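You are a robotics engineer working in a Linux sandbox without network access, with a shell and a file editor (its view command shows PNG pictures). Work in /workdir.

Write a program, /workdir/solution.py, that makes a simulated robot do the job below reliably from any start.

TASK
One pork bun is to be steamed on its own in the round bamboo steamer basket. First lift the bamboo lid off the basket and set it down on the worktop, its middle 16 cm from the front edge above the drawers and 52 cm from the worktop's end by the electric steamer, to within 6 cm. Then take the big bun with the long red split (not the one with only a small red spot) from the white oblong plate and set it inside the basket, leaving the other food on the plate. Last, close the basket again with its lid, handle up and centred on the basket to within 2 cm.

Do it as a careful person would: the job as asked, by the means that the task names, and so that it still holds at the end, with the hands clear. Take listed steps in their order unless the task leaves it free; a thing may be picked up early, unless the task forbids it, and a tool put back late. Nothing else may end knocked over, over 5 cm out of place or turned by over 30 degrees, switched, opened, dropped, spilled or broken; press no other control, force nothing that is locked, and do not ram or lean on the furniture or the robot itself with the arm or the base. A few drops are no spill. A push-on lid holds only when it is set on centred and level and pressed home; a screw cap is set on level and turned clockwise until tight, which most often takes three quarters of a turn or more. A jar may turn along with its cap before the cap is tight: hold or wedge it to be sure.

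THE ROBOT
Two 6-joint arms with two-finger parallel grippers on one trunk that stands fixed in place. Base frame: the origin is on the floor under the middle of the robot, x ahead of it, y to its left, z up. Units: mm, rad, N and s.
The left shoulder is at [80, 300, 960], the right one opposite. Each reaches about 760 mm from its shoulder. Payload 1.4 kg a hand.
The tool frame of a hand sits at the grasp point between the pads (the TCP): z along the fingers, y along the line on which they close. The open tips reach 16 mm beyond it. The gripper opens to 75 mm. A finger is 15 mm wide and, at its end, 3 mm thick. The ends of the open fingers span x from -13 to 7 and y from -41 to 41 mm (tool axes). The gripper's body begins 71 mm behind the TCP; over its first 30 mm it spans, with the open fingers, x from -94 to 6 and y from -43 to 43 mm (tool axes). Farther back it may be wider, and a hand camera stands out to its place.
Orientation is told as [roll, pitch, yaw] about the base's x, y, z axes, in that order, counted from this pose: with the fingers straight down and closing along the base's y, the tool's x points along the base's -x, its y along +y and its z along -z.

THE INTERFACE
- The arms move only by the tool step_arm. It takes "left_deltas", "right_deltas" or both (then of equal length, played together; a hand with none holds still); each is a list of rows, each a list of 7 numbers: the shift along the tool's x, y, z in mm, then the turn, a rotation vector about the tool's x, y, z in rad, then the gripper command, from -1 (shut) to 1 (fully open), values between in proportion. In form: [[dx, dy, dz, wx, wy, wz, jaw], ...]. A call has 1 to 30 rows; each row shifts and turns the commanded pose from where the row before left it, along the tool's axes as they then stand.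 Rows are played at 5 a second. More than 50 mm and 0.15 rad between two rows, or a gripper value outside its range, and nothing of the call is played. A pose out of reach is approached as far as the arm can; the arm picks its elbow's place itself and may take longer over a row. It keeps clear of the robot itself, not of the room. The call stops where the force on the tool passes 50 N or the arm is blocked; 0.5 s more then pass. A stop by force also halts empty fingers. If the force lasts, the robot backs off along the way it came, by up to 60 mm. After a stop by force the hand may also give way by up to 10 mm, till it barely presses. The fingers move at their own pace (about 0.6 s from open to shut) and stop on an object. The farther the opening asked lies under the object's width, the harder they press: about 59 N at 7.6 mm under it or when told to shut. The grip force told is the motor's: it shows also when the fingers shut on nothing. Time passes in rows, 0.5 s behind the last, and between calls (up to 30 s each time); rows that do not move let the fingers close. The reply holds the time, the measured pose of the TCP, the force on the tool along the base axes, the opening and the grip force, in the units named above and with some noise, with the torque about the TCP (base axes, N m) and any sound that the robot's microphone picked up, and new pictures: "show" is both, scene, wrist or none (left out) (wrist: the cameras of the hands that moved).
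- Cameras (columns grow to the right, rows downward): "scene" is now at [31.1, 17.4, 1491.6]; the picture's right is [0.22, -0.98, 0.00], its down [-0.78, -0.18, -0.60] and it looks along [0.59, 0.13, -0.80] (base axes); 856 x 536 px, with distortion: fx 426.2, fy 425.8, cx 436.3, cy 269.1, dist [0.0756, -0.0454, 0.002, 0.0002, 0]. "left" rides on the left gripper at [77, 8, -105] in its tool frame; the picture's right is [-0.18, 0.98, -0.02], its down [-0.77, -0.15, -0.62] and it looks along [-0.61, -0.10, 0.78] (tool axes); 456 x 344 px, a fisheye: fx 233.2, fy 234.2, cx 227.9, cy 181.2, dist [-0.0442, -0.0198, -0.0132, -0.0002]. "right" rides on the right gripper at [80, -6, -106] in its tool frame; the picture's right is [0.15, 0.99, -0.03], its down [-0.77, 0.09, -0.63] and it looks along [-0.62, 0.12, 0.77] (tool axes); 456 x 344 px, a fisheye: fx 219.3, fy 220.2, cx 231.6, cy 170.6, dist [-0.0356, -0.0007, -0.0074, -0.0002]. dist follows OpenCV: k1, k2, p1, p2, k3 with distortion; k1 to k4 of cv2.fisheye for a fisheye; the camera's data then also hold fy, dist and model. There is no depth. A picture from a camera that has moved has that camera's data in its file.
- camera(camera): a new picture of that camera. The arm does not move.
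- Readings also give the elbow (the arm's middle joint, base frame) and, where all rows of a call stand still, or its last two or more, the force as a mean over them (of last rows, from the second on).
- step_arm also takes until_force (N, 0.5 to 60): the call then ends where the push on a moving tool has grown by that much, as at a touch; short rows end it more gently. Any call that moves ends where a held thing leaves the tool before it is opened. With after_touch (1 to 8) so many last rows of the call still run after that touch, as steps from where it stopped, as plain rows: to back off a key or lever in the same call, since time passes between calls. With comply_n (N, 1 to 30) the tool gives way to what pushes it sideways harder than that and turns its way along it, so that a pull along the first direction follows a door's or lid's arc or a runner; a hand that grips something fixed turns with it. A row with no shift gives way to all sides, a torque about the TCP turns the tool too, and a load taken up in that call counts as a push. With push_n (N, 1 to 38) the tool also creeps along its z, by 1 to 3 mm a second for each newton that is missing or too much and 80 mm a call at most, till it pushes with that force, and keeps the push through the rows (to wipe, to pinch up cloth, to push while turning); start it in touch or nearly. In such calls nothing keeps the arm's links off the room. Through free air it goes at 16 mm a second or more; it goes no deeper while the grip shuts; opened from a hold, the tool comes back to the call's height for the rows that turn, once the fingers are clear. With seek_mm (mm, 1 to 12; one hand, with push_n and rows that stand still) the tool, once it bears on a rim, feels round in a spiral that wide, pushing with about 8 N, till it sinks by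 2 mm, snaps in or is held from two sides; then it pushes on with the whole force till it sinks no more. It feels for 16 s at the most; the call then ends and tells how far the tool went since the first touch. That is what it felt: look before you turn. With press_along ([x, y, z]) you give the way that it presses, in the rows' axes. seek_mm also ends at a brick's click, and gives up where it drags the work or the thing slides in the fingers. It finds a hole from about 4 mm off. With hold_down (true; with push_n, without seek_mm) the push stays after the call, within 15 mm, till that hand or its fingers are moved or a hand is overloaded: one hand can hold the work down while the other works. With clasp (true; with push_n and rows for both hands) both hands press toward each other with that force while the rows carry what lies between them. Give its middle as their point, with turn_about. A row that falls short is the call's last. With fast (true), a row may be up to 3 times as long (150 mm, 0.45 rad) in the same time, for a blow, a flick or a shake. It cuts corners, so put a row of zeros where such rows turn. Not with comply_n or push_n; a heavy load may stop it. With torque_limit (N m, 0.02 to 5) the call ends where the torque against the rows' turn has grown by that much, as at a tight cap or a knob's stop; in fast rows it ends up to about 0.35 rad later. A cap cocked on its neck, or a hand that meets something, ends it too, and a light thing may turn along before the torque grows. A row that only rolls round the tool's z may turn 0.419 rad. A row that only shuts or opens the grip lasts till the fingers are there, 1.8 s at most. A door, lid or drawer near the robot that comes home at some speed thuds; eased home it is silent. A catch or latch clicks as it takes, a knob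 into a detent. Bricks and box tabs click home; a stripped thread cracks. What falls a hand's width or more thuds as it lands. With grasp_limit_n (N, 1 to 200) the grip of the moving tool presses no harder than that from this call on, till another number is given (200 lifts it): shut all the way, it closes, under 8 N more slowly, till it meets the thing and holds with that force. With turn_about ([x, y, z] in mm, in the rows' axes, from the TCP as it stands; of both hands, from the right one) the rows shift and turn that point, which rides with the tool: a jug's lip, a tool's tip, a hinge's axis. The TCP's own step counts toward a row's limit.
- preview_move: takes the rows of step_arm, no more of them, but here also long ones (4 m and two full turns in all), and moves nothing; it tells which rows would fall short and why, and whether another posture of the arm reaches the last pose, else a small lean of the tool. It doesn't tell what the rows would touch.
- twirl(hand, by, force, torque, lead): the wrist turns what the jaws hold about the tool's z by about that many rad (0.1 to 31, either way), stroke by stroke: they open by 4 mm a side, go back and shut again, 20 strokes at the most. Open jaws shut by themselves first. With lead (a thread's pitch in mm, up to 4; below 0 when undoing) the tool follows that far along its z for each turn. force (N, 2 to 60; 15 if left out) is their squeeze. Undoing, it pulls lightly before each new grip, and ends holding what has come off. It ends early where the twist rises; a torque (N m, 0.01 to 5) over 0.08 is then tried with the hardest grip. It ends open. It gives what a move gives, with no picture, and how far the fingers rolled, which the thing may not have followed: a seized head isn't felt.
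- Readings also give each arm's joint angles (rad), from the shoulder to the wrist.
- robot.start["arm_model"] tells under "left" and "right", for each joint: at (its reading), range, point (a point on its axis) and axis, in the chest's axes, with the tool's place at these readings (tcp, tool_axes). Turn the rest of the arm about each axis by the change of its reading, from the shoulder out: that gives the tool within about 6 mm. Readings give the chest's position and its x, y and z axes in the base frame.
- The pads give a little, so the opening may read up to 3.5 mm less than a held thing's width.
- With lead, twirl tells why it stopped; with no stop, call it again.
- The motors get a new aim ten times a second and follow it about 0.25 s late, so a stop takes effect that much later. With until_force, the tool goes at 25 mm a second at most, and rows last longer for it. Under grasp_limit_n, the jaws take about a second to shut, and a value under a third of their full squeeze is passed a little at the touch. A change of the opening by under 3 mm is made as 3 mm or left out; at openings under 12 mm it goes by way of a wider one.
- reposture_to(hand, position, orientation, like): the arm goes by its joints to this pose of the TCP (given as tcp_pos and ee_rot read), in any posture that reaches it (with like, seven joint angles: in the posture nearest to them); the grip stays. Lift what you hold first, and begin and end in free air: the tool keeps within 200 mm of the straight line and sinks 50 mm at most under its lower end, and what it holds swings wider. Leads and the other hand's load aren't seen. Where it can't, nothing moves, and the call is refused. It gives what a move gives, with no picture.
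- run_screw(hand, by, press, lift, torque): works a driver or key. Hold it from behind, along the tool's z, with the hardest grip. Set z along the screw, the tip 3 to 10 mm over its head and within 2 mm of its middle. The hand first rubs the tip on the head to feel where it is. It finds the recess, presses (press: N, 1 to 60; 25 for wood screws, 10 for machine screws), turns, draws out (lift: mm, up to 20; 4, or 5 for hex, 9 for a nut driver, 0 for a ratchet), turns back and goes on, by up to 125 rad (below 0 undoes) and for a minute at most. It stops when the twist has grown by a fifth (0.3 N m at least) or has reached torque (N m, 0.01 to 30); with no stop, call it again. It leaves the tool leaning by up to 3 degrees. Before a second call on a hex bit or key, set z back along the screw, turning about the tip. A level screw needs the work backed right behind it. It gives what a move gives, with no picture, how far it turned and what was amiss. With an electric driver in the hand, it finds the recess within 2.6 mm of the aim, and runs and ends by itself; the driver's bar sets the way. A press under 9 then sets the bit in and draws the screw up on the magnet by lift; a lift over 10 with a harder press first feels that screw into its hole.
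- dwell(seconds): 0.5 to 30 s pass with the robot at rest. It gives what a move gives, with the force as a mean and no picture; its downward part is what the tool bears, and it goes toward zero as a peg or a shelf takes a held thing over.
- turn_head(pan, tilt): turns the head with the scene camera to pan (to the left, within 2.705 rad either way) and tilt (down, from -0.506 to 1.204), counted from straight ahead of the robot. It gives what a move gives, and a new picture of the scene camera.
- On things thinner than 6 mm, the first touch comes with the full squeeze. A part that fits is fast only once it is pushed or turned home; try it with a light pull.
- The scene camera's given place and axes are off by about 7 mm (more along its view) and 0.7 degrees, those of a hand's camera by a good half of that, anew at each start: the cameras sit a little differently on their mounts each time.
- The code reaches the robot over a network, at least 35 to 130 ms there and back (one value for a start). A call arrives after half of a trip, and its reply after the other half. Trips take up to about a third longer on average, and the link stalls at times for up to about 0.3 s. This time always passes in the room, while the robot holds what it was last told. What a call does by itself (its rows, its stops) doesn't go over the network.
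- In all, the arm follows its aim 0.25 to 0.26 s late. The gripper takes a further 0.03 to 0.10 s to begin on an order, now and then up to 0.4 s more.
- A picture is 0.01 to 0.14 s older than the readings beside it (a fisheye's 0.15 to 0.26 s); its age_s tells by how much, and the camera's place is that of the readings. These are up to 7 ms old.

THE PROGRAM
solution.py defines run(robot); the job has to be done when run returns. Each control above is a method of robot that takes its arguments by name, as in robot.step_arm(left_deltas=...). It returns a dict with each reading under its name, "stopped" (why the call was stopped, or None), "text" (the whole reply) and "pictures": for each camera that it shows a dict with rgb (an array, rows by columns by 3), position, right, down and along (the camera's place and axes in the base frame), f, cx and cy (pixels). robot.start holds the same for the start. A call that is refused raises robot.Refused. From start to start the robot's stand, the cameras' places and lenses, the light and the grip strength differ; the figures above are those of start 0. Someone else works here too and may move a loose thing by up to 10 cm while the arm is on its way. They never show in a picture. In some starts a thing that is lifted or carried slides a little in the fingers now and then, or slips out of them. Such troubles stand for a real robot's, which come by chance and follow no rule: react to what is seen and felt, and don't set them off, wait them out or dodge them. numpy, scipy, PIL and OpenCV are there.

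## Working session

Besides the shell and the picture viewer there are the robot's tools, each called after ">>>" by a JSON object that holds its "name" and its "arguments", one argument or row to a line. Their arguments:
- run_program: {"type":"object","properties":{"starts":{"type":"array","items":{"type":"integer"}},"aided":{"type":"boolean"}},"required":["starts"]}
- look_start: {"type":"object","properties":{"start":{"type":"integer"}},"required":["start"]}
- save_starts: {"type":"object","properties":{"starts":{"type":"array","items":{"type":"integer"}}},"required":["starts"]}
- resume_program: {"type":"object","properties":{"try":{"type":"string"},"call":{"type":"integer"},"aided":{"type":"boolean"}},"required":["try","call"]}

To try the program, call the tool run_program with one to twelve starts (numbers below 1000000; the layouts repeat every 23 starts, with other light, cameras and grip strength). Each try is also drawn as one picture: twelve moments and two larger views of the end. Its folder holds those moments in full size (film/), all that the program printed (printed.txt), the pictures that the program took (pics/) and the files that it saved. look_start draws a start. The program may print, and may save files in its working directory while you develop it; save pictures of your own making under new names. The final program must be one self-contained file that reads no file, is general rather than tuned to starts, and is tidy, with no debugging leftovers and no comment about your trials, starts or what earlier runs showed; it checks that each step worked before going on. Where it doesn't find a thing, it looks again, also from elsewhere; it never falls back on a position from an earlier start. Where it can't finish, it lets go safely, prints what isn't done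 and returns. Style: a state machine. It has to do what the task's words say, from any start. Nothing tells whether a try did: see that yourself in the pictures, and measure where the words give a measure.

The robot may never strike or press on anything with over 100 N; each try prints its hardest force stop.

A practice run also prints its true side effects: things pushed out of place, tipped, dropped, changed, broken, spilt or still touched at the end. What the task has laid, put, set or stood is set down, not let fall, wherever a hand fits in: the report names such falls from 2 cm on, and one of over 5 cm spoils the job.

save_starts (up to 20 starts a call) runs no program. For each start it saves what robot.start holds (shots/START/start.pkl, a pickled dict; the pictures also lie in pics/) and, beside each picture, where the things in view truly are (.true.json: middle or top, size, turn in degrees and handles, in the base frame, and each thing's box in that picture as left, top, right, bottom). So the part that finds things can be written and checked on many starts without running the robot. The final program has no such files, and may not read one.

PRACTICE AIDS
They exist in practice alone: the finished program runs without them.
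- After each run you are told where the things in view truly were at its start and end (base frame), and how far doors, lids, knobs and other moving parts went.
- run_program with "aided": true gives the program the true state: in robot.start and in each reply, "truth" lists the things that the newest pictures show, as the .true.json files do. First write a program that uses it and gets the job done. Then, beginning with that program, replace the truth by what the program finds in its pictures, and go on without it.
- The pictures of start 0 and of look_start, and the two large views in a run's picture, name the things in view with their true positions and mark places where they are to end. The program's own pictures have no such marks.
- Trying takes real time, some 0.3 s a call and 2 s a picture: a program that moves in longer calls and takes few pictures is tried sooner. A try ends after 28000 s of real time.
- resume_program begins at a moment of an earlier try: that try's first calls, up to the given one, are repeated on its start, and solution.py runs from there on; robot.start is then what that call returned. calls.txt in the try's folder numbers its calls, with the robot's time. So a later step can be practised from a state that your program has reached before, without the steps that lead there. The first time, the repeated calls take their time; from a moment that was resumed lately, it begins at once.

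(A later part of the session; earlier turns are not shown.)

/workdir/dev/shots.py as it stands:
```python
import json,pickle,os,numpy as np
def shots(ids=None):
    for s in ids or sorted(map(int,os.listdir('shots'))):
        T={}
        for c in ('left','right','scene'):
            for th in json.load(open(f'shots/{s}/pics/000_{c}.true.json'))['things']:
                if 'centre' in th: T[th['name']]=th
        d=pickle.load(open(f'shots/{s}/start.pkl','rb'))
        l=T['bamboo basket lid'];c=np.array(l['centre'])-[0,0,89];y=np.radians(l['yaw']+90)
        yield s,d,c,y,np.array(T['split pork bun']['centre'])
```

```bash
cd /workdir && ls -la . src dev && cat dev/mk.sh && cat src/a_base.py
```

```text
.:
total 44
drwxr-xr-x  9 agent agent 4096 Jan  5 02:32 .
drwxr-xr-x 22 root  root  4096 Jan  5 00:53 ..
drwxr-xr-x  2 agent agent 4096 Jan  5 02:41 dev
drwxr-xr-x  2 agent agent 4096 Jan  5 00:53 pics
drwxr-xr-x 18 agent agent 4096 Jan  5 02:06 runs
drwxr-xr-x 69 agent agent 4096 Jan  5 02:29 shots
-rw-r--r--  1 agent agent 7011 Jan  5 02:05 solution.py
drwxr-xr-x  2 agent agent 4096 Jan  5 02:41 src
drwxr-xr-x  3 agent agent 4096 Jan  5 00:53 start0
drwxr-xr-x  2 agent agent 4096 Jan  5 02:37 tmp

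dev:
total 116
drwxr-xr-x 2 agent agent  4096 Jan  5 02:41 .
drwxr-xr-x 9 agent agent  4096 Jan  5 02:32 ..
-rw-r--r-- 1 agent agent  2256 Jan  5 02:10 cal.py
-rw-r--r-- 1 agent agent  1311 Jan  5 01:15 cam.py
-rw-r--r-- 1 agent agent  1249 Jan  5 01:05 e1.py
-rw-r--r-- 1 agent agent  1625 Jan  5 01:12 e2.py
-rw-r--r-- 1 agent agent   980 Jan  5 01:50 e3.py
-rw-r--r-- 1 agent agent  1013 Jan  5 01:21 e4.py
-rw-r--r-- 1 agent agent  1077 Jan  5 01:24 e5.py
-rw-r--r-- 1 agent agent  2276 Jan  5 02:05 e6.py
-rw-r--r-- 1 agent agent  1438 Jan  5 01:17 fit0.py
-rw-r--r-- 1 agent agent  1640 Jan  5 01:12 kin.py
-rw-r--r-- 1 agent agent  4735 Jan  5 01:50 l.py
-rw-r--r-- 1 agent agent  2255 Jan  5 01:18 lib0.py
-rwxr-xr-x 1 agent agent   163 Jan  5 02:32 mk.sh
-rw-r--r-- 1 agent agent   518 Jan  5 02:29 shots.py
-rw-r--r-- 1 agent agent 35430 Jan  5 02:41 sol.py
-rw-r--r-- 1 agent agent  1363 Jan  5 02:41 t_plan.py
-rw-r--r-- 1 agent agent  1086 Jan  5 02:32 t_scene.py
-rw-r--r-- 1 agent agent   695 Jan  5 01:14 view.py

src:
total 52
drwxr-xr-x 2 agent agent  4096 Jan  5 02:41 .
drwxr-xr-x 9 agent agent  4096 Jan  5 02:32 ..
-rw-r--r-- 1 agent agent  4753 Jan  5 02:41 a_base.py
-rw-r--r-- 1 agent agent 15096 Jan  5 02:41 b_vision.py
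-rw-r--r-- 1 agent agent 10114 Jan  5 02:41 c_arm.py
-rw-r--r-- 1 agent agent  5467 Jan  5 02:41 d_plan.py
#!/bin/sh
cd /workdir; cat src/*.py > dev/sol.py
if [ "$1" = clean ]; then cp dev/sol.py solution.py; elif [ -n "$1" ]; then cat dev/sol.py "$@" > solution.py; fi
"""Put the split pork bun into the bamboo steamer basket and close the basket again.

A state machine looks at the worktop with the head camera after every step and picks the next
step from what it sees. Near a thing, the hand's camera corrects the arm's own idea of where it
is. If the bun lies beyond reach, the plate is slid nearer by its rim and slid back at the end.
Lengths are in mm and angles in rad, in the base frame as the head camera sees it.
"""
from collections import Counter
from copy import copy
from itertools import product

import cv2
import numpy as np
from scipy import ndimage
from scipy.spatial.transform import Rotation

DEG = np.pi / 180
UP = np.array([0.0, 0.0, 1.0])
FINGERS_DOWN = np.diag([-1.0, 1.0, -1.0])

LID_FROM_FRONT, LID_FROM_END = 160.0, 520.0
SLAB_THICKNESS = 30.0
BAMBOO_RADIUS, BASKET_BORE, BASKET_HEIGHT, BASKET_FLOOR = 100.0, 91.0, 71.0, 16.0
LID_SEAT, LID_HEIGHT, HANDLE_TOP = 63.5, 37.0, 51.0
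PLATE_HALF, PLATE_CORNER, PLATE_HEIGHT, PLATE_FLOOR = np.array([77.0, 120.0]), 33.0, 21.0, 6.0
BUN_RADIUS, BUN_HEIGHT = 30.0, 39.0


class Setback(Exception):
    """A step did not work out; the state machine looks again and decides anew."""


# ---------------------------------------------------------------- geometry

class Pose:
    """A place p with axes R; `pose @ x` carries points or another pose, `pose + v` shifts it."""

    def __init__(self, p, R=np.eye(3)):
        self.p, self.R = np.array(p, float), R

    def __matmul__(self, other):
        if isinstance(other, Pose):
            return Pose(self @ other.p, self.R @ other.R)
        return np.asarray(other, float) @ self.R.T + self.p

    def __add__(self, shift):
        return Pose(self.p + shift, self.R)

    def inverse(self):
        back = np.linalg.inv(self.R)
        return Pose(-back @ self.p, back)

    def at_height(self, z):
        return Pose([*self.p[:2], z], self.R)

    def turn_to(self, other):
        return Rotation.from_matrix(self.R.T @ other.R).as_rotvec()

    def toward(self, other, share):
        return Pose(self.p + share * (other.p - self.p), self.R @ turned(share * self.turn_to(other)))

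    @property
    def yaw(self):
        return bearing(self.R[:, 0])


def turned(vector):
    return Rotation.from_rotvec(vector).as_matrix()


def level(place, yaw=0.0):
    return Pose(place, turned(yaw * UP))


def attitude(yaw, lean, roll=0.0):
    """Tool axes with the fingers leaning from straight down toward the heading yaw."""
    return Rotation.from_euler('ZY', [yaw, -lean]).as_matrix() @ FINGERS_DOWN @ turned(roll * UP)


def heading(yaw):
    return np.array([np.cos(yaw), np.sin(yaw), 0.0])


def bearing(vector):
    return np.arctan2(vector[1], vector[0])


def wrapped(angle, period=2 * np.pi):
    return (angle + period / 2) % period - period / 2


def apart(a, b):
    """Level distance between two places."""
    return np.hypot(*(a - b)[:2])


def unit(vectors):
    return vectors / (np.linalg.norm(vectors, axis=-1, keepdims=True) + 1e-9)


def grid(xs, ys):
    return np.stack(np.meshgrid(xs, ys, [0.0], indexing='ij'), -1)[:, :, 0]


def rings(*profile):
    """Points on level circles, each given as (radius, height)."""
    circle = np.array([heading(a) for a in (np.arange(96) + 0.5) * np.pi / 48])
    return np.concatenate([radius * circle + height * UP for radius, height in profile])


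class Body:
    """A convex shape whose outline shows as a drop of at least `contrast` in a picture layer."""

    def __init__(self, points, layer='straw', contrast=0.05):
        self.points, self.layer, self.contrast = points, layer, contrast

    def outline(self, eye, count=120):
        """Evenly spread points of the body that form its outline as seen from eye."""
        rays = unit(self.points - eye)
        along = unit(rays.mean(0))
        right = unit(np.cross(along, UP + 1e-3))
        flat = rays @ np.c_[right, np.cross(along, right)] / np.maximum(rays @ along, 0.05)[:, None]
        hull = cv2.convexHull(flat.astype(np.float32) * 1000, returnPoints=False)[:, 0]
        loop = np.r_[hull, hull[0]]
        run = np.r_[0, np.cumsum(np.linalg.norm(np.diff(rays[loop], axis=0), axis=1))]
        stops = np.linspace(0, run[-1], count, endpoint=False)
        return np.stack([np.interp(stops, run, column) for column in self.points[loop].T], 1)


BASKET = Body(rings((99, 0), (99, BASKET_HEIGHT)))
LID = Body(rings((88, 0), (99, 8), (99, 31), (96, 33), (10, LID_HEIGHT)))
CLOSED_BASKET = Body(np.r_[BASKET.points, LID.points + LID_SEAT * UP])
CORNER = rings((PLATE_CORNER, PLATE_HEIGHT))
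PLATE = Body(CORNER + np.sign(CORNER) * [*(PLATE_HALF - PLATE_CORNER), 0], 'light', 0.03)
BUN = Body(rings((30, 14), (29, 21), (25, 29), (17, 35), (5, BUN_HEIGHT)), 'light', 0.03)
```

```bash
cd /workdir && cat src/b_vision.py
```

```text
# ---------------------------------------------------------------- seeing

class View:
    """One picture with its camera, split into layers that bear changes of light and colour."""

    def __init__(self, picture):
        axes = np.array([picture['right'], picture['down'], picture['along']]).T
        self.camera = Pose(picture['position'], Rotation.from_matrix(axes).as_matrix())
        self.focal = np.array([picture['f'], picture.get('fy', picture['f'])])
        self.middle = np.array([picture['cx'], picture['cy']])
        self.dist = np.array(picture.get('dist', np.zeros(5)), float)
        self.fisheye = picture.get('model') == 'fisheye'
        rgb = cv2.GaussianBlur(picture['rgb'].astype(np.float32), (0, 0), 0.7)
        grey = rgb.mean(2)
        plain = (grey > np.median(grey) * 0.8) & (rgb.max(2) < 250)
        red, green, blue = np.moveaxis(rgb / np.median(rgb[plain] / grey[plain, None], 0), 2, 0)
        self.layers = {
            'light': np.log(grey + 20),
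            'straw': ((red + green) / 2 - blue) / (np.maximum(red, green) + 40),
            'red': (red - green - np.abs(green - blue)) / (grey + 40),
        }
        self.hidden = np.zeros(grey.shape, np.uint8)
        if self.fisheye:
            self.hidden[ndimage.minimum_filter(grey, 11) < 10] = 1

    def project(self, points):
        x, y, z = np.moveaxis(self.camera.inverse() @ points, -1, 0)
        k = self.dist
        if self.fisheye:
            off = np.hypot(x, y) + 1e-9
            angle = np.minimum(np.arctan2(off, z), 1.35)
            gain = angle * np.polyval([*k[::-1], 1], angle ** 2) / off
            return np.stack([x * gain, y * gain], -1) * self.focal + self.middle
        x, y = x / np.maximum(z, 1), y / np.maximum(z, 1)
        r2 = np.minimum(x * x + y * y, 2.2)
        gain = np.polyval([k[4], k[1], k[0], 1], r2)
        bent = [x * gain + 2 * k[2] * x * y + k[3] * (r2 + 2 * x * x),
                y * gain + 2 * k[3] * x * y + k[2] * (r2 + 2 * y * y)]
        return np.stack(bent, -1) * self.focal + self.middle

    def along_sight(self, place, z):
        """The place at height z that the camera sees in line with the given one."""
        sight = place - self.camera.p
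        return self.camera.p + sight * (z - self.camera.p[2]) / sight[2]

    def sample(self, layer, pixels):
        return ndimage.map_coordinates(self.layers[layer], np.moveaxis(pixels, -1, 0)[::-1], order=1, mode='nearest')

    def shows(self, pixels):
        return ndimage.map_coordinates(self.hidden, np.moveaxis(pixels, -1, 0)[::-1], order=0, cval=1) == 0

    def without(self, *bodies, margin=3):
        """This view less what convex bodies cover, each given by its points."""
        view = copy(self)
        view.hidden = self.hidden.copy()
        for points in bodies:
            hull = self.project(Body(points).outline(self.camera.p)).astype(np.int32)
            cv2.fillPoly(view.hidden, [hull], 1)
            cv2.polylines(view.hidden, [hull], True, 1, 2 * margin)
        return view

    def trace(self, points):
        """Pixels of closed outlines, and their outward normals."""
        pixels = self.project(points)
        tangent = unit(np.roll(pixels, -1, -2) - np.roll(pixels, 1, -2))
        return pixels, tangent[..., ::-1] * [1, -1]

    def drop(self, body, pixels, normals, width):
        inner, outer = pixels - width * normals, pixels + width * normals
        fall = self.sample(body.layer, inner) - self.sample(body.layer, outer)
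        return fall / body.contrast * (self.shows(inner) & self.shows(outer))

    def likeness(self, body, poses, width):
        """For each of many nearby poses, how well the body's outline lies on edges."""
        outline = body.outline(poses[0].inverse() @ self.camera.p, 60)
        pixels, normals = self.trace(np.array([pose @ outline for pose in poses]))
        return np.tanh(self.drop(body, pixels, normals, width) / 3).mean(1)


class Fit:
    """The values for which a body at pose_of(values) lies best on the edges of a picture.

    guess and covariance tell what is known beforehand. Afterwards `match` is the share of the
    visible outline that lies on an edge, and `seen` the share of the outline that is visible.
    """

    def __init__(self, view, body, pose_of, guess, covariance, tries=600):
        self.view, self.body, self.pose_of = view, body, pose_of
        self.guess, self.trust = np.array(guess, float), np.linalg.inv(covariance)
        starts = np.random.default_rng(0).multivariate_normal(self.guess, covariance, tries)
        starts[0] = self.guess
        order = np.argsort(-view.likeness(body, [pose_of(start) for start in starts], 4))
        results = [self.refine(starts[i]) for i in {0, *order[:3]}]
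        self.score, self.match, self.seen, self.values, self.covariance = max(results, key=lambda result: result[0])
        self.pose = pose_of(self.values)

    def refine(self, values):
        view, body = self.view, self.body
        for reach in (9, 6, 4, 3, 3):
            pose = self.pose_of(values)
            outline = body.outline(pose.inverse() @ view.camera.p)
            pixels, normals = view.trace(pose @ outline)
            offsets = np.arange(-reach, reach + 0.1, 0.25)
            drops = view.drop(body, pixels + offsets[:, None, None] * normals, normals, 1.2)
            miss, found = offsets[drops.argmax(0)], (drops.max(0) > 1) & view.shows(pixels)
            slope = np.stack([((view.project(self.pose_of(values + nudge) @ outline) - pixels) * normals).sum(1)
                              for nudge in 1e-4 * np.eye(len(values))], 1) / 1e-4
            rest = miss
            for _ in range(4):
                weighted = slope.T * found / (1 + (2 * rest / reach) ** 2) ** 2 / 4
                trust = self.trust + weighted @ slope
                step = np.linalg.solve(trust, weighted @ miss - self.trust @ (values - self.guess))
                rest = miss - slope @ step
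            values = values + step
        visible = view.shows(pixels)
        match = (found & (np.abs(rest) < 1.5)).sum() / max(visible.sum(), 1)
        score = (found * np.exp(-rest ** 2 / 2)).sum() - (values - self.guess) @ self.trust @ (values - self.guess) / 2
        return score, match, visible.mean(), values, np.linalg.inv(trust)

    def holds(self, match=0.6, seen=0.25):
        return self.match >= match and self.seen >= seen


def best_of(fits):
    return max(fits, key=lambda fit: fit.score, default=None)


def spread(*sigmas):
    return np.diag(np.square(sigmas))


def fit_level(view, body, guess, shift, rise=0.01, turn=1e-3, tries=600):
    """Fit a body that stands level near the pose guess."""
    return Fit(view, body, lambda v: level(v[:3], v[3]), [*guess.p, guess.yaw], spread(shift, shift, rise, turn), tries)


def patches(mask, places, least):
    """The places of each connected patch of a mask with at least so many cells, largest first."""
    labels, count = ndimage.label(mask)
    sizes = np.bincount(labels.ravel(), minlength=count + 1)[1:]
    return [places[labels == i + 1] for i in np.argsort(-sizes) if sizes[i] >= least]


def bamboo_patches(view, z):
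    """Middles, at height z, of the straw-coloured patches that are about as big as the basket."""
    places = grid(np.arange(150, 1100, 5.0), np.arange(-900, 900, 5.0)) + z * UP
    pixels = view.project(places)
    mask = (view.sample('straw', pixels) > 0.17) & view.shows(pixels)
    mask = ndimage.binary_opening(ndimage.binary_fill_holes(mask), iterations=5)
    return [patch.mean(0) for patch in patches(mask, places, 700) if len(patch) < 5000]


def find_closed_basket(view, rough_height):
    """The closed basket; its known size gives its distance and so the height of the worktop."""
    fits = [fit_level(view, CLOSED_BASKET, level(view.along_sight(middle, z + 50) - 50 * UP), 12, 20)
            for middle in bamboo_patches(view, rough_height) for z in rough_height + np.arange(-160, 81, 60)]
    best = best_of(fits)
    if best is None or not best.holds(0.7, 0.8):
        raise Setback('the closed basket is not in sight')
    return fit_level(view, CLOSED_BASKET, best.pose, 200, 200, tries=1).pose


def brightening(light, axis):
    """From -1 to 1, how sharply it gets lighter along an axis."""
    return np.tanh(ndimage.gaussian_filter1d(light, 0.6, axis, order=1) / 0.015)


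def find_worktop(view, basket):
    """The worktop's front left corner, with x toward the wall and y toward the left."""
    depth, across = np.arange(-420.0, -BAMBOO_RADIUS, 2), np.arange(BAMBOO_RADIUS, 520, 2.0)

    def rise(pose, xs, ys, axis):
        return brightening(view.sample('light', view.project(pose @ grid(xs, ys))), axis).mean(1 - axis)

    found = []
    for yaw in np.arange(-25, 25.1, 0.5) * DEG:
        pose, front = level(basket.p, yaw), np.arange(-450.0, 100, 10)
        edge = rise(pose + -SLAB_THICKNESS * UP, depth, front, 0) + 0.5 * np.abs(rise(pose, depth, front, 0))
        x = depth[edge.argmax()]
        end = -rise(pose, x + np.arange(15.0, 220, 5), across, 1)
        found.append((edge.max() + end.max(), min(edge.max(), end.max()), pose @ Pose([x, across[end.argmax()], 0])))
    _, weaker, corner = max(found, key=lambda entry: entry[0])
    if weaker < 0.4:
        raise Setback("the worktop's edges are not in sight")
    return corner


def fit_plate(view, guess, shift, turn, stretch):
    """Fit the plate near the pose guess, whose x and y axes are stretched to the plate's size."""
    def pose_of(v):
        return Pose(guess.p + [v[0], v[1], 0], turned(v[2] * UP) @ guess.R * [1 + v[3], 1 + v[4], 1])

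    return Fit(view, PLATE, pose_of, np.zeros(5), spread(shift, shift, turn, stretch, stretch))


def find_plate(view, worktop):
    """The oblong plate, with x across it and away from the worktop's front."""
    cell, found = 3.0, []
    halves = np.round(PLATE_HALF / cell).astype(int)
    for yaw in worktop.yaw + np.arange(-90, 90, 4) * DEG:
        places = level(worktop @ [300, -550, 0], yaw) @ grid(*[np.arange(-500, 500, cell)] * 2)
        light, sides = view.sample('light', view.project(places + PLATE_HEIGHT * UP)), []
        for axis, slack in enumerate((5, 7)):
            rise = ndimage.uniform_filter1d(brightening(light, axis), int(1.4 * halves[1 - axis]), 1 - axis)
            sides += [np.roll(ndimage.maximum_filter1d(way * rise, slack, axis), way * halves[axis], axis) for way in (1, -1)]
        score = ndimage.gaussian_filter(np.mean(sides, 0), 1)
        peaks = (score == ndimage.maximum_filter(score, 9)) & (score > 0.3)
        found += [(value, level(place, yaw)) for value, place in zip(score[peaks], places[peaks])]
    guesses = []
    for _, pose in sorted(found, key=lambda entry: -entry[0]):
        if len(guesses) < 10 and all(apart(pose.p, other.p) > 20 for other in guesses):
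            guesses.append(pose)
    fit = best_of(fit_plate(view, guess, 6, 2 * DEG, 0.03) for guess in guesses)
    if fit is None or not fit.holds(0.7, 0.7):
        raise Setback('the plate is not in sight')
    return fit.pose


def red_marks(view, places):
    """Middle, length and strength of the thin dark red marks on a 1 mm grid of places."""
    pixels = view.project(places)
    red = ndimage.gaussian_filter(view.sample('red', pixels), 1.5)
    red = np.minimum(ndimage.white_tophat(red, 21), np.maximum(red - np.percentile(red, 60), 0))
    strength = np.sqrt(red * ndimage.black_tophat(view.sample('light', pixels), 21)) * view.shows(pixels)
    for peak in np.argwhere((strength == ndimage.maximum_filter(strength, 31)) & (strength > 0.1)):
        labels, _ = ndimage.label(strength > 0.5 * strength[tuple(peak)])
        mark = places[labels == labels[tuple(peak)]]
        if len(mark) > 10:
            yield mark.mean(0), np.sqrt(16 * np.linalg.eigvalsh(np.cov(mark.T))[-1]), strength[tuple(peak)]


def fit_bun(view, near, reach):
    """Where, within reach of a place and level with it, edges best form a bun's outline, and how well."""
    offsets = grid(*[np.arange(-reach, reach + 1, 1.0 + reach // 40)] * 2)
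    pixels, normals = view.trace(near + offsets[:, :, None] + BUN.outline(view.camera.p - near, 60))
    across, along = (view.drop(BUN, pixels, way, 1.1) for way in (normals, normals[..., ::-1] * [1, -1]))
    score = (across ** 2 - along ** 2) / (across ** 2 + along ** 2 + 1) + 0.5 * np.tanh(across / 1.5)
    score = ndimage.gaussian_filter(score.mean(2), 1.5) - (np.linalg.norm(offsets, axis=2) > reach)
    return near + offsets.reshape(-1, 3)[score.argmax()], score.max()


def find_split_bun(view, floor):
    """The bun with a long red split, and no mere spot, over a 1 mm grid of places on its support."""
    top = (BUN_HEIGHT - 5) * UP
    found = [(*fit_bun(view, middle - top, 22), strength) for middle, length, strength in red_marks(view, floor + top)
             if BUN_RADIUS / 2 < length < 2 * BUN_RADIUS and strength > 0.15]
    found = [(score * strength, place) for place, score, strength in found if score > 0.55]
    return max(found, key=lambda entry: entry[0])[1] if found else None


def find_bun_on_bamboo(view, middle, radius):
    """The bun as a pale patch on the straw-coloured disc round middle."""
    offsets = grid(*[np.arange(-radius, radius, 2.0)] * 2)
    pixels = view.project(middle + offsets + BUN_HEIGHT * 0.6 * UP)
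    pale = (view.sample('straw', pixels) < 0.17) & view.shows(pixels) & (np.linalg.norm(offsets, axis=2) < radius)
    found = patches(ndimage.binary_opening(ndimage.binary_closing(pale, iterations=3), iterations=6), middle + offsets, 250)
    return found[0].mean(0) if found else None


def find_basket_and_lid(view, last):
    """The basket, which stood at `last`, and its lid, which is on it or beside it."""
    z = last.p[2]
    spots = [Pose(middle).at_height(z) for middle in bamboo_patches(view, z + 35) if apart(middle, last.p) < 600]
    closed = best_of(fit_level(view, CLOSED_BASKET, spot, 12) for spot in spots)
    baskets, lids = ([fit_level(view, body, spot, 12) for spot in spots] for body in (BASKET, LID))
    pairs = [(basket, lid) for basket, lid in product(baskets, lids)
             if apart(basket.pose.p, lid.pose.p) > 1.9 * BAMBOO_RADIUS and basket.holds() and lid.holds()]
    if pairs:
        basket, lid = max(pairs, key=lambda pair: pair[0].score + pair[1].score)
        return basket.pose, lid.pose
    if closed is None or not closed.holds(0.4):
        raise Setback('the basket and its lid are not both in sight')
    lid = fit_level(view, LID, closed.pose + LID_SEAT * UP, 8)
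    basket = fit_level(view.without(lid.pose @ LID.points), BASKET, closed.pose, 8)
    return basket.pose, lid.pose


def handle_yaw(view, lid):
    """The heading of the strap handle: the one along which the lid's middle is most streaked."""
    strap = grid(np.arange(-16.0, 17), np.arange(-16.0, 17)) + (HANDLE_TOP - 4) * UP

    def streak(yaw):
        light = view.sample('light', view.project(level(lid.p, yaw) @ strap))
        return ndimage.gaussian_filter1d(light.mean(0), 2.5, order=1).std()

    return max(np.arange(-90, 90, 2) * DEG, key=streak)
```

```bash
cd /workdir && cat src/c_arm.py
```

```text
# ---------------------------------------------------------------- the arms

class Arm:
    """One arm, moved by where its hand truly is.

    `error` holds what the hand's camera has taught: six joint offsets and a shift of the frame.
    `aim` is the pose that the rows played so far command, as the robot itself counts it.
    """

    SHOULDER, LINKS, HAND, CRANK = 20.0, np.array([264.0, 252.2, 74.0]), 166.4, 44.0
    LONGEST, WIDEST = 514.0, 75.0
    LOWEST = np.array([-2.5, -1.53, -np.inf, -1.29, -1.53, -2.05])
    HIGHEST = np.array([2.5, 2.05, 2.6, 1.77, 1.53, 2.05])
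    FRICTION = np.array([0.18, 0.62, 0.42, 0.48, 0.3, 0.26]) * DEG
    UNKNOWN = spread(*np.array([1.0, 1.0, 1.0, 2.5, 2.5, 2.5]) * DEG, 8, 8, 8)
    DRIFT = spread(*np.array([0.2, 0.2, 0.2, 0.6, 0.6, 0.6]) * DEG, 3, 3, 3)

    def __init__(self, robot, side):
        self.robot, self.side = robot, side
        outward = 1 if side == 'left' else -1
        self.foot = np.array(robot.start['chest position']) + [*robot.start['arm_model'][side]['point'][0][:2], 0]
        self.rest = Pose(self.foot + [230, 230 * outward, 120], attitude(40 * DEG * outward, 45 * DEG))
        self.error, self.doubt = np.zeros(9), self.UNKNOWN
        self.jaw, self.parked, self.loaded = 1.0, False, False
        self.take(robot.start)
        self.aim = self.read
        camera = self.read.inverse() @ View(robot.start['pictures'][side]).camera
        self.cube = camera @ [0, 0, -12]

    # kinematics

    def forward(self, joints):
        out, left = heading(joints[0]), heading(joints[0] + np.pi / 2)
        pitches = np.cumsum(joints[1:4])
        links = np.outer(np.sin(pitches), out) + np.outer(np.cos(pitches), UP)
        z = np.cos(joints[4]) * links[2] + np.sin(joints[4]) * left
        unrolled = np.cos(pitches[2]) * out - np.sin(pitches[2]) * UP
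        x = np.cos(joints[5]) * unrolled + np.sin(joints[5]) * np.cross(z, unrolled)
        place = self.foot + self.SHOULDER * out + self.LINKS @ links + self.HAND * z + self.CRANK * x
        return Pose(place, np.c_[x, np.cross(z, x), z])

    def inverse(self, pose):
        """Joint angles for a pose, and the distance from the shoulder to the wrist."""
        x, y, z = pose.R.T
        upper, fore, short = self.LINKS
        wrist = pose.p - self.HAND * z - self.CRANK * x - self.foot
        swing = bearing(wrist)
        out, left = heading(swing), heading(swing + np.pi / 2)
        pitch = np.arctan2(z @ out, z[2])
        ahead, above = wrist @ out - self.SHOULDER - short * np.sin(pitch), wrist[2] - short * np.cos(pitch)
        span = np.hypot(ahead, above)
        elbow = np.arccos(max(-1, min(1, (span ** 2 - upper ** 2 - fore ** 2) / (2 * upper * fore))))
        lift = np.arctan2(ahead, above) - np.arctan2(fore * np.sin(elbow), upper + fore * np.cos(elbow))
        unrolled = np.cos(pitch) * out - np.sin(pitch) * UP
        return np.array([swing, lift, elbow, wrapped(pitch - lift - elbow), np.arcsin(max(-1, min(1, z @ left))),
                         np.arctan2(-unrolled @ y, unrolled @ x)]), span

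    def true_pose(self, error):
        return self.forward(self.joints + error[:6]) + error[6:]

    @property
    def pose(self):
        return self.true_pose(self.error)

    def solve(self, pose):
        """The joint readings at which the hand truly has this pose, and their margin in mm."""
        joints, span = self.inverse(pose + -self.error[6:])
        joints -= self.error[:6]
        return joints, min(self.LONGEST - span, 200 * np.minimum(joints - self.LOWEST, self.HIGHEST - joints).min())

    def slack(self, *poses):
        return min(self.solve(pose)[1] for pose in poses)

    def facing(self, place):
        return bearing(place - self.foot)

    def drawn_in(self, pose, margin=4.0):
        """The pose, drawn toward the shoulder as far as it takes to reach it."""
        nearer = [pose + -pull * heading(self.facing(pose.p)) for pull in range(0, 160, 2)]
        return next((near for near in nearer if self.slack(near) >= margin), None) or max(nearer, key=self.slack)

    def room(self, pose, obstacles, opening):
        """The least gap between the hand, fingertips aside, and rings (middle of top, bore, radius)."""
        flares = [(-10, 0), (-10, 12), (-30, 0), (-30, 22), (-50, 0), (-50, 38), (-70, 0), (-70, 38)]
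        points = [(5, way * (opening / 2 + flare), z) for z, flare in flares for way in (1, -1)]
        points += [(5, y, z) for y in (-43, 0, 43) for z in (-85, -100)]
        points += [self.cube * [share, share, 1] for share in (0.2, 0.4, 0.6, 0.8, 1)]
        radii = np.r_[np.zeros(len(points) - 5), 5, 5, 5, 5, 16]
        points, gaps = pose @ points, []
        for top, bore, radius in obstacles:
            out = np.linalg.norm((points - top)[:, :2], axis=1)
            beside, above = np.maximum(bore - out, out - radius), points[:, 2] - top[2]
            gaps.append(np.where((beside > 0) & (above > 0), np.hypot(beside, above), np.maximum(beside, above)) - radii)
        return np.min(gaps)

    # motion

    def take(self, reply):
        turn = Rotation.from_euler('xyz', reply[self.side + '_ee_rot']).as_matrix()
        self.read = Pose(reply[self.side + '_tcp_pos'], turn @ FINGERS_DOWN)
        self.joints = self.inverse(self.read)[0]
        self.opening = reply[self.side + '_grip_width']

    def play(self, rows, **options):
        for first in range(0, len(rows), 30):
            chunk = [[*map(float, row), float(self.jaw)] for row in rows[first:first + 30]]
            reply = self.robot.step_arm(**{self.side + '_deltas': chunk}, **options)
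            self.take(reply)
            if reply['stopped']:
                self.aim = self.read
                raise Setback(f"the {self.side} arm stopped: {reply['stopped']}")

    def follow(self, path):
        """Go through joint readings, leading each joint by what its friction holds it back."""
        self.parked = False
        joints, lead, rows = self.joints, self.inverse(self.aim)[0] - self.joints, []
        for target in path:
            way, distance, joints = np.sign(target - joints), np.abs(target - joints), target
            fade = np.where(way * lead < self.FRICTION, 0.002, 0.08)
            lead = lead + (way * self.FRICTION - lead) * (1 - np.exp(-distance / fade))
            aim = self.forward(joints + lead)
            for left in range(steps_between(self.aim, aim, 45, 0.13), 0, -1):
                step = self.aim.toward(aim, 1 / left)
                rows.append([*(self.aim.inverse() @ step.p), *self.aim.turn_to(step)])
                self.aim = step
        self.play(rows)

    def move(self, *targets, step=20.0):
        """Move along straight lines, so many mm a row."""
        path, start = [], self.pose
        for target in targets:
            count = steps_between(start, target, step, step * 0.005)
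            path += [start.toward(target, (i + 1) / count) for i in range(count)]
            start = target
        if self.slack(*path) < -8:
            raise Setback(f'the {self.side} arm does not reach that far')
        self.follow([self.solve(self.drawn_in(pose, 0))[0] for pose in path])

    def settle(self, target, step=8.0):
        for _ in range(4):
            self.move(target, step=step)
            if np.linalg.norm(self.pose.p - target.p) < 1.5:
                break

    def swing(self, target):
        """Move joint by joint between two poses in free air."""
        joints = self.solve(self.drawn_in(target))[0]
        count = int(np.abs(joints - self.joints).max() / 0.06) + 1
        self.follow(np.linspace(self.joints, joints, count + 1)[1:])

    def touch_down(self, target, depth):
        """Sink over target till the hand stalls on something; tell whether it did within depth."""
        heights = [self.pose.p[2]]
        while heights[-1] > target.p[2] - depth:
            self.move(target.at_height(heights[-1] - 3))
            heights.append(self.pose.p[2])
            if len(heights) > 3 and heights[-4] - heights[-1] < 2.5:
                return True
        return False

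    def grip(self, opening, force=None):
        self.jaw = 2 * opening / self.WIDEST - 1
        self.play(np.zeros((3, 6)), **({'grasp_limit_n': force} if force else {}))

    def rise_to(self, z):
        if self.pose.p[2] < z - 10:
            self.move(self.drawn_in(self.pose.at_height(z)), step=15)

    def park(self):
        """Go out of the head camera's sight; going there by reposture_to makes `aim` exact again."""
        self.swing(self.rest)
        rest = self.forward(self.solve(self.rest)[0])
        angles = Rotation.from_matrix(rest.R @ FINGERS_DOWN).as_euler('xyz')
        self.take(self.robot.reposture_to(hand=self.side, position=rest.p.tolist(), orientation=angles.tolist()))
        self.aim, self.parked = rest, True

    # the hand's camera

    def view(self):
        """A picture from the resting hand, less what the gripper covers."""
        self.play(np.zeros((2, 6)))
        view = View(self.robot.camera(camera=self.side)['pictures'][self.side])
        sections = [(17, (-13, 8), (-1, 5)), (-52, (-60, 7), (-1, 42)), (-72, (-60, 7), (-1, 42))]
        fingers = [[(x, way * (self.opening / 2 + y), z) for z, xs, ys in sections for x in xs for y in ys] for way in (1, -1)]
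        body = list(product((-94, 6), (-60, 60), (-62, -140)))
        return view.without(*[self.read @ part for part in (*fingers, body)], margin=5)

    def sight(self, body, pose, hiding=()):
        """Correct `error` by a look at a body whose pose is known; tell whether it was there."""
        view = self.view().without(*[self.read @ self.pose.inverse() @ points for points in hiding], margin=6)
        fit = Fit(view, body, lambda error: self.read @ self.true_pose(error).inverse() @ pose,
                  self.error, self.doubt + self.DRIFT)
        if fit.holds():
            self.error, self.doubt = fit.values, fit.covariance
        return fit.holds()


def steps_between(start, end, shift, turn):
    return int(max(np.linalg.norm(end.p - start.p) / shift, np.linalg.norm(start.turn_to(end)) / turn)) + 1
```

```bash
cd /workdir && cat src/d_plan.py && cat dev/t_plan.py
```

```text
# ---------------------------------------------------------------- choosing grips

AMPLE = 14.0
LID_LIFT = 32.0
BUN_GRIP, BUN_HELD, BUN_FREE = 20.0, 32.0, 66.0


class Plan:
    """An option, with its least margin to any limit or obstacle and a cost in like units."""

    def __init__(self, margin, cost, **details):
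        self.margin, self.cost = margin, cost
        self.__dict__.update(details)

    def merit(self):
        return min(self.margin, AMPLE) + 2 * min(self.margin, AMPLE / 3) - self.cost


def best_plan(plans):
    return max(plans, key=Plan.merit)


def degrees(first, last, step):
    return np.arange(first, last + step / 2, step) * DEG


def surface(z):
    return z * UP, -np.inf, np.inf


def disc(place, height, radius):
    return place + height * UP, -np.inf, radius


def wall(basket):
    return basket.p + BASKET_HEIGHT * UP, BASKET_BORE, BAMBOO_RADIUS


def on_handle(yaw, lean):
    """The hand, in the lid's frame, with its fingertips on the lid on both sides of the strap."""
    return Pose((LID_HEIGHT + 16 * np.cos(lean) + 5 * np.sin(lean)) * UP - 3 * heading(yaw), attitude(yaw, lean))


def plan_lid_grip(arm, lid, strap, lean, obstacles):
    """A pinch across the strap; the fingers turn the lid into line if they are a little askew."""
    def option(yaw):
        grip = lid @ on_handle(yaw, lean)
        askew = abs(wrapped(yaw - strap, np.pi)) / DEG
        margin = min(arm.slack(grip, grip + 15 * UP), 2 * arm.room(grip, obstacles, 50))
        return Plan(margin, (askew / 9) ** 2, grip=grip, yaw=yaw)

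    return best_plan(option(strap + end + off) for end in (0, np.pi) for off in degrees(-33, 33, 3))


def plan_lid_rest(arm, goal, leeway, lean, obstacles):
    """Where, within leeway of goal, and with what heading the arm best lets go of the lid."""
    def option(shift, turn):
        yaw = arm.facing(goal) + turn
        grip = Pose(goal + shift) @ on_handle(yaw, lean)
        gaps = [apart(goal + shift, top) - radius - BAMBOO_RADIUS for top, _, radius in obstacles if top[2] > goal[2] + 10]
        margin = min(arm.slack(grip, grip + 15 * UP) - 5, 2 * arm.room(grip, obstacles, 50), *gaps)
        return Plan(margin, np.linalg.norm(shift) / 5 + abs(turn) / DEG / 10, place=goal + shift, yaw=yaw, grip=grip)

    shifts = [share * leeway * heading(way) for share in (0.5, 1) for way in degrees(0, 330, 30) if leeway]
    return best_plan(option(shift, turn) for shift in [np.zeros(3), *shifts] for turn in degrees(-20, 20, 20))


def plan_lid_move(arms, lid, strap, goal, leeway, obstacles):
    def option(arm, lean):
        take, leave = plan_lid_grip(arm, lid, strap, lean, obstacles), plan_lid_rest(arm, goal, leeway, lean, obstacles)
        cost = take.cost + leave.cost + abs(lean / DEG - 50) / 4
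        return Plan(min(take.margin, leave.margin), cost, arm=arm, lean=lean, take=take, leave=leave)

    return best_plan(option(arm, lean) for arm in arms for lean in degrees(44, 66, 2))


def plan_bun_grip(arm, bun, square, lean_after, obstacles):
    """A grip from both sides, best with the heading `square` and about the lean it is let go with."""
    def option(yaw, lean):
        grip = Pose(bun + BUN_GRIP * UP - 3 * heading(yaw), attitude(yaw, lean))
        margin = min(arm.slack(grip, grip + 15 * UP), 1.5 * arm.room(grip, obstacles, arm.WIDEST))
        cost = abs(yaw - square) / DEG / 8 + (abs(lean - lean_after + 5 * DEG) / DEG / 10) ** 2
        return Plan(margin, cost, grip=grip, yaw=yaw, lean=lean)

    return best_plan(option(arm.facing(bun) + turn, lean) for turn in degrees(-48, 48, 6) for lean in degrees(21, 54, 3))


def plan_bun_rest(arm, basket, obstacles):
    """Where in the basket the bun is let go: as near the middle and the floor as the hand gets."""
    yaw = arm.facing(basket.p)

    def option(lean, short, high):
        grip = Pose(basket.p + (BASKET_FLOOR + BUN_GRIP + high) * UP - short * heading(yaw), attitude(yaw, lean))
        margin = min(arm.slack(grip, grip + 10 * UP) + 3, arm.room(grip, obstacles, BUN_HELD))
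        return Plan(margin, abs(lean / DEG - 40) / 6 + short / 6 + high, grip=grip, yaw=yaw, lean=lean)

    return best_plan(option(*choice) for choice in product(degrees(30, 62, 2), range(0, 41, 4), range(2, 15, 3)))


def plan_bun_move(arms, bun, square, basket, obstacles):
    def option(arm):
        leave = plan_bun_rest(arm, basket, obstacles)
        take = plan_bun_grip(arm, bun, square, leave.lean, obstacles)
        return Plan(min(take.margin, leave.margin + 8), take.cost + leave.cost / 4, arm=arm, take=take, leave=leave)

    return best_plan(option(arm) for arm in arms)


def plan_plate_slide(arms, plate, stops, obstacles):
    """A pinch on the plate's front rim, one finger under it, that the arm can lead through all stops."""
    half_width = PLATE_HALF[0] * np.linalg.norm(plate.R[:, 0])

    def option(arm, along, turn, lean, roll):
        hold = Pose([2 - half_width, along, PLATE_HEIGHT], attitude(turn, lean, roll))
        grips = [stop @ hold for stop in stops]
        margin = min(arm.slack(*grips), *(arm.room(grip, obstacles, 25) for grip in grips))
        return Plan(margin, abs(along) / 8 + abs(turn) / DEG + (lean / DEG - 50) / 2, arm=arm, hold=hold, grips=grips)

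    return best_plan(option(arm, along, turn, lean, -np.sign(arm.foot[1]) * np.pi / 2) for arm in arms
                     for along, turn, lean in product(range(-45, 46, 15), degrees(-5, 5, 5), degrees(50, 68, 3)))


import sys,time;sys.path.insert(0,'dev')
from sol import *
from shots import *
np.set_printoptions(precision=0,suppress=True,linewidth=200)
class Rb: pass
r=lambda x:int(round(x))
for s,d,c,y,b in shots([int(a) for a in sys.argv[1:]] or [0,1,2,3,4,5,6,7,8,9,11,12,14,15,16,17]):
    rb=Rb();rb.start=d;arms=[Arm(rb,'left'),Arm(rb,'right')];k=Pose(c);w=level(c,y)@Pose([-165,250,0]);goal=w@[160,-520,0]
    obs=[surface(c[2]),wall(k)];t=time.time()
    p=plan_lid_move(arms,k+LID_SEAT*UP,y+np.pi/2,goal,30,obs)
    txt=f'{s} lid {p.arm.side[0]} m{r(p.take.margin)}/{r(p.leave.margin)} lean{r(p.lean/DEG)} askew{r(wrapped(p.take.yaw-y-np.pi/2,np.pi)/DEG)} sh{r(apart(p.leave.place,goal))}'
    obs.append(disc(p.leave.place,LID_HEIGHT,100));b=b.copy();b[2]=c[2]+6
    for bun in (b,w@[135,-733,6]):
        q=plan_bun_move(arms,bun,y,k,obs);txt+=f' | {q.arm.side[0]} take m{r(q.take.margin)} y{r((q.take.yaw-y)/DEG)} l{r(q.take.lean/DEG)}'
    txt+=f' leave m{r(q.leave.margin)} l{r(q.leave.lean/DEG)} sh{r(apart(q.leave.grip.p,c))} z{r(q.leave.grip.p[2]-c[2])}'
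    pl=w@level([374,-439,0],2*DEG)
    q=plan_plate_slide(arms,pl,[pl,w@level([210,-490,0]),w@level([165,-780,0])],[disc(c,115,100)])
    print(txt,f'| plate {q.arm.side[0]} m{r(q.margin)} al{r(q.hold.p[1])} l{r(np.arccos(-q.hold.R[2,2])/DEG)} t{r(bearing(q.hold.R[:,2])/DEG)}',round(time.time()-t,1))
```

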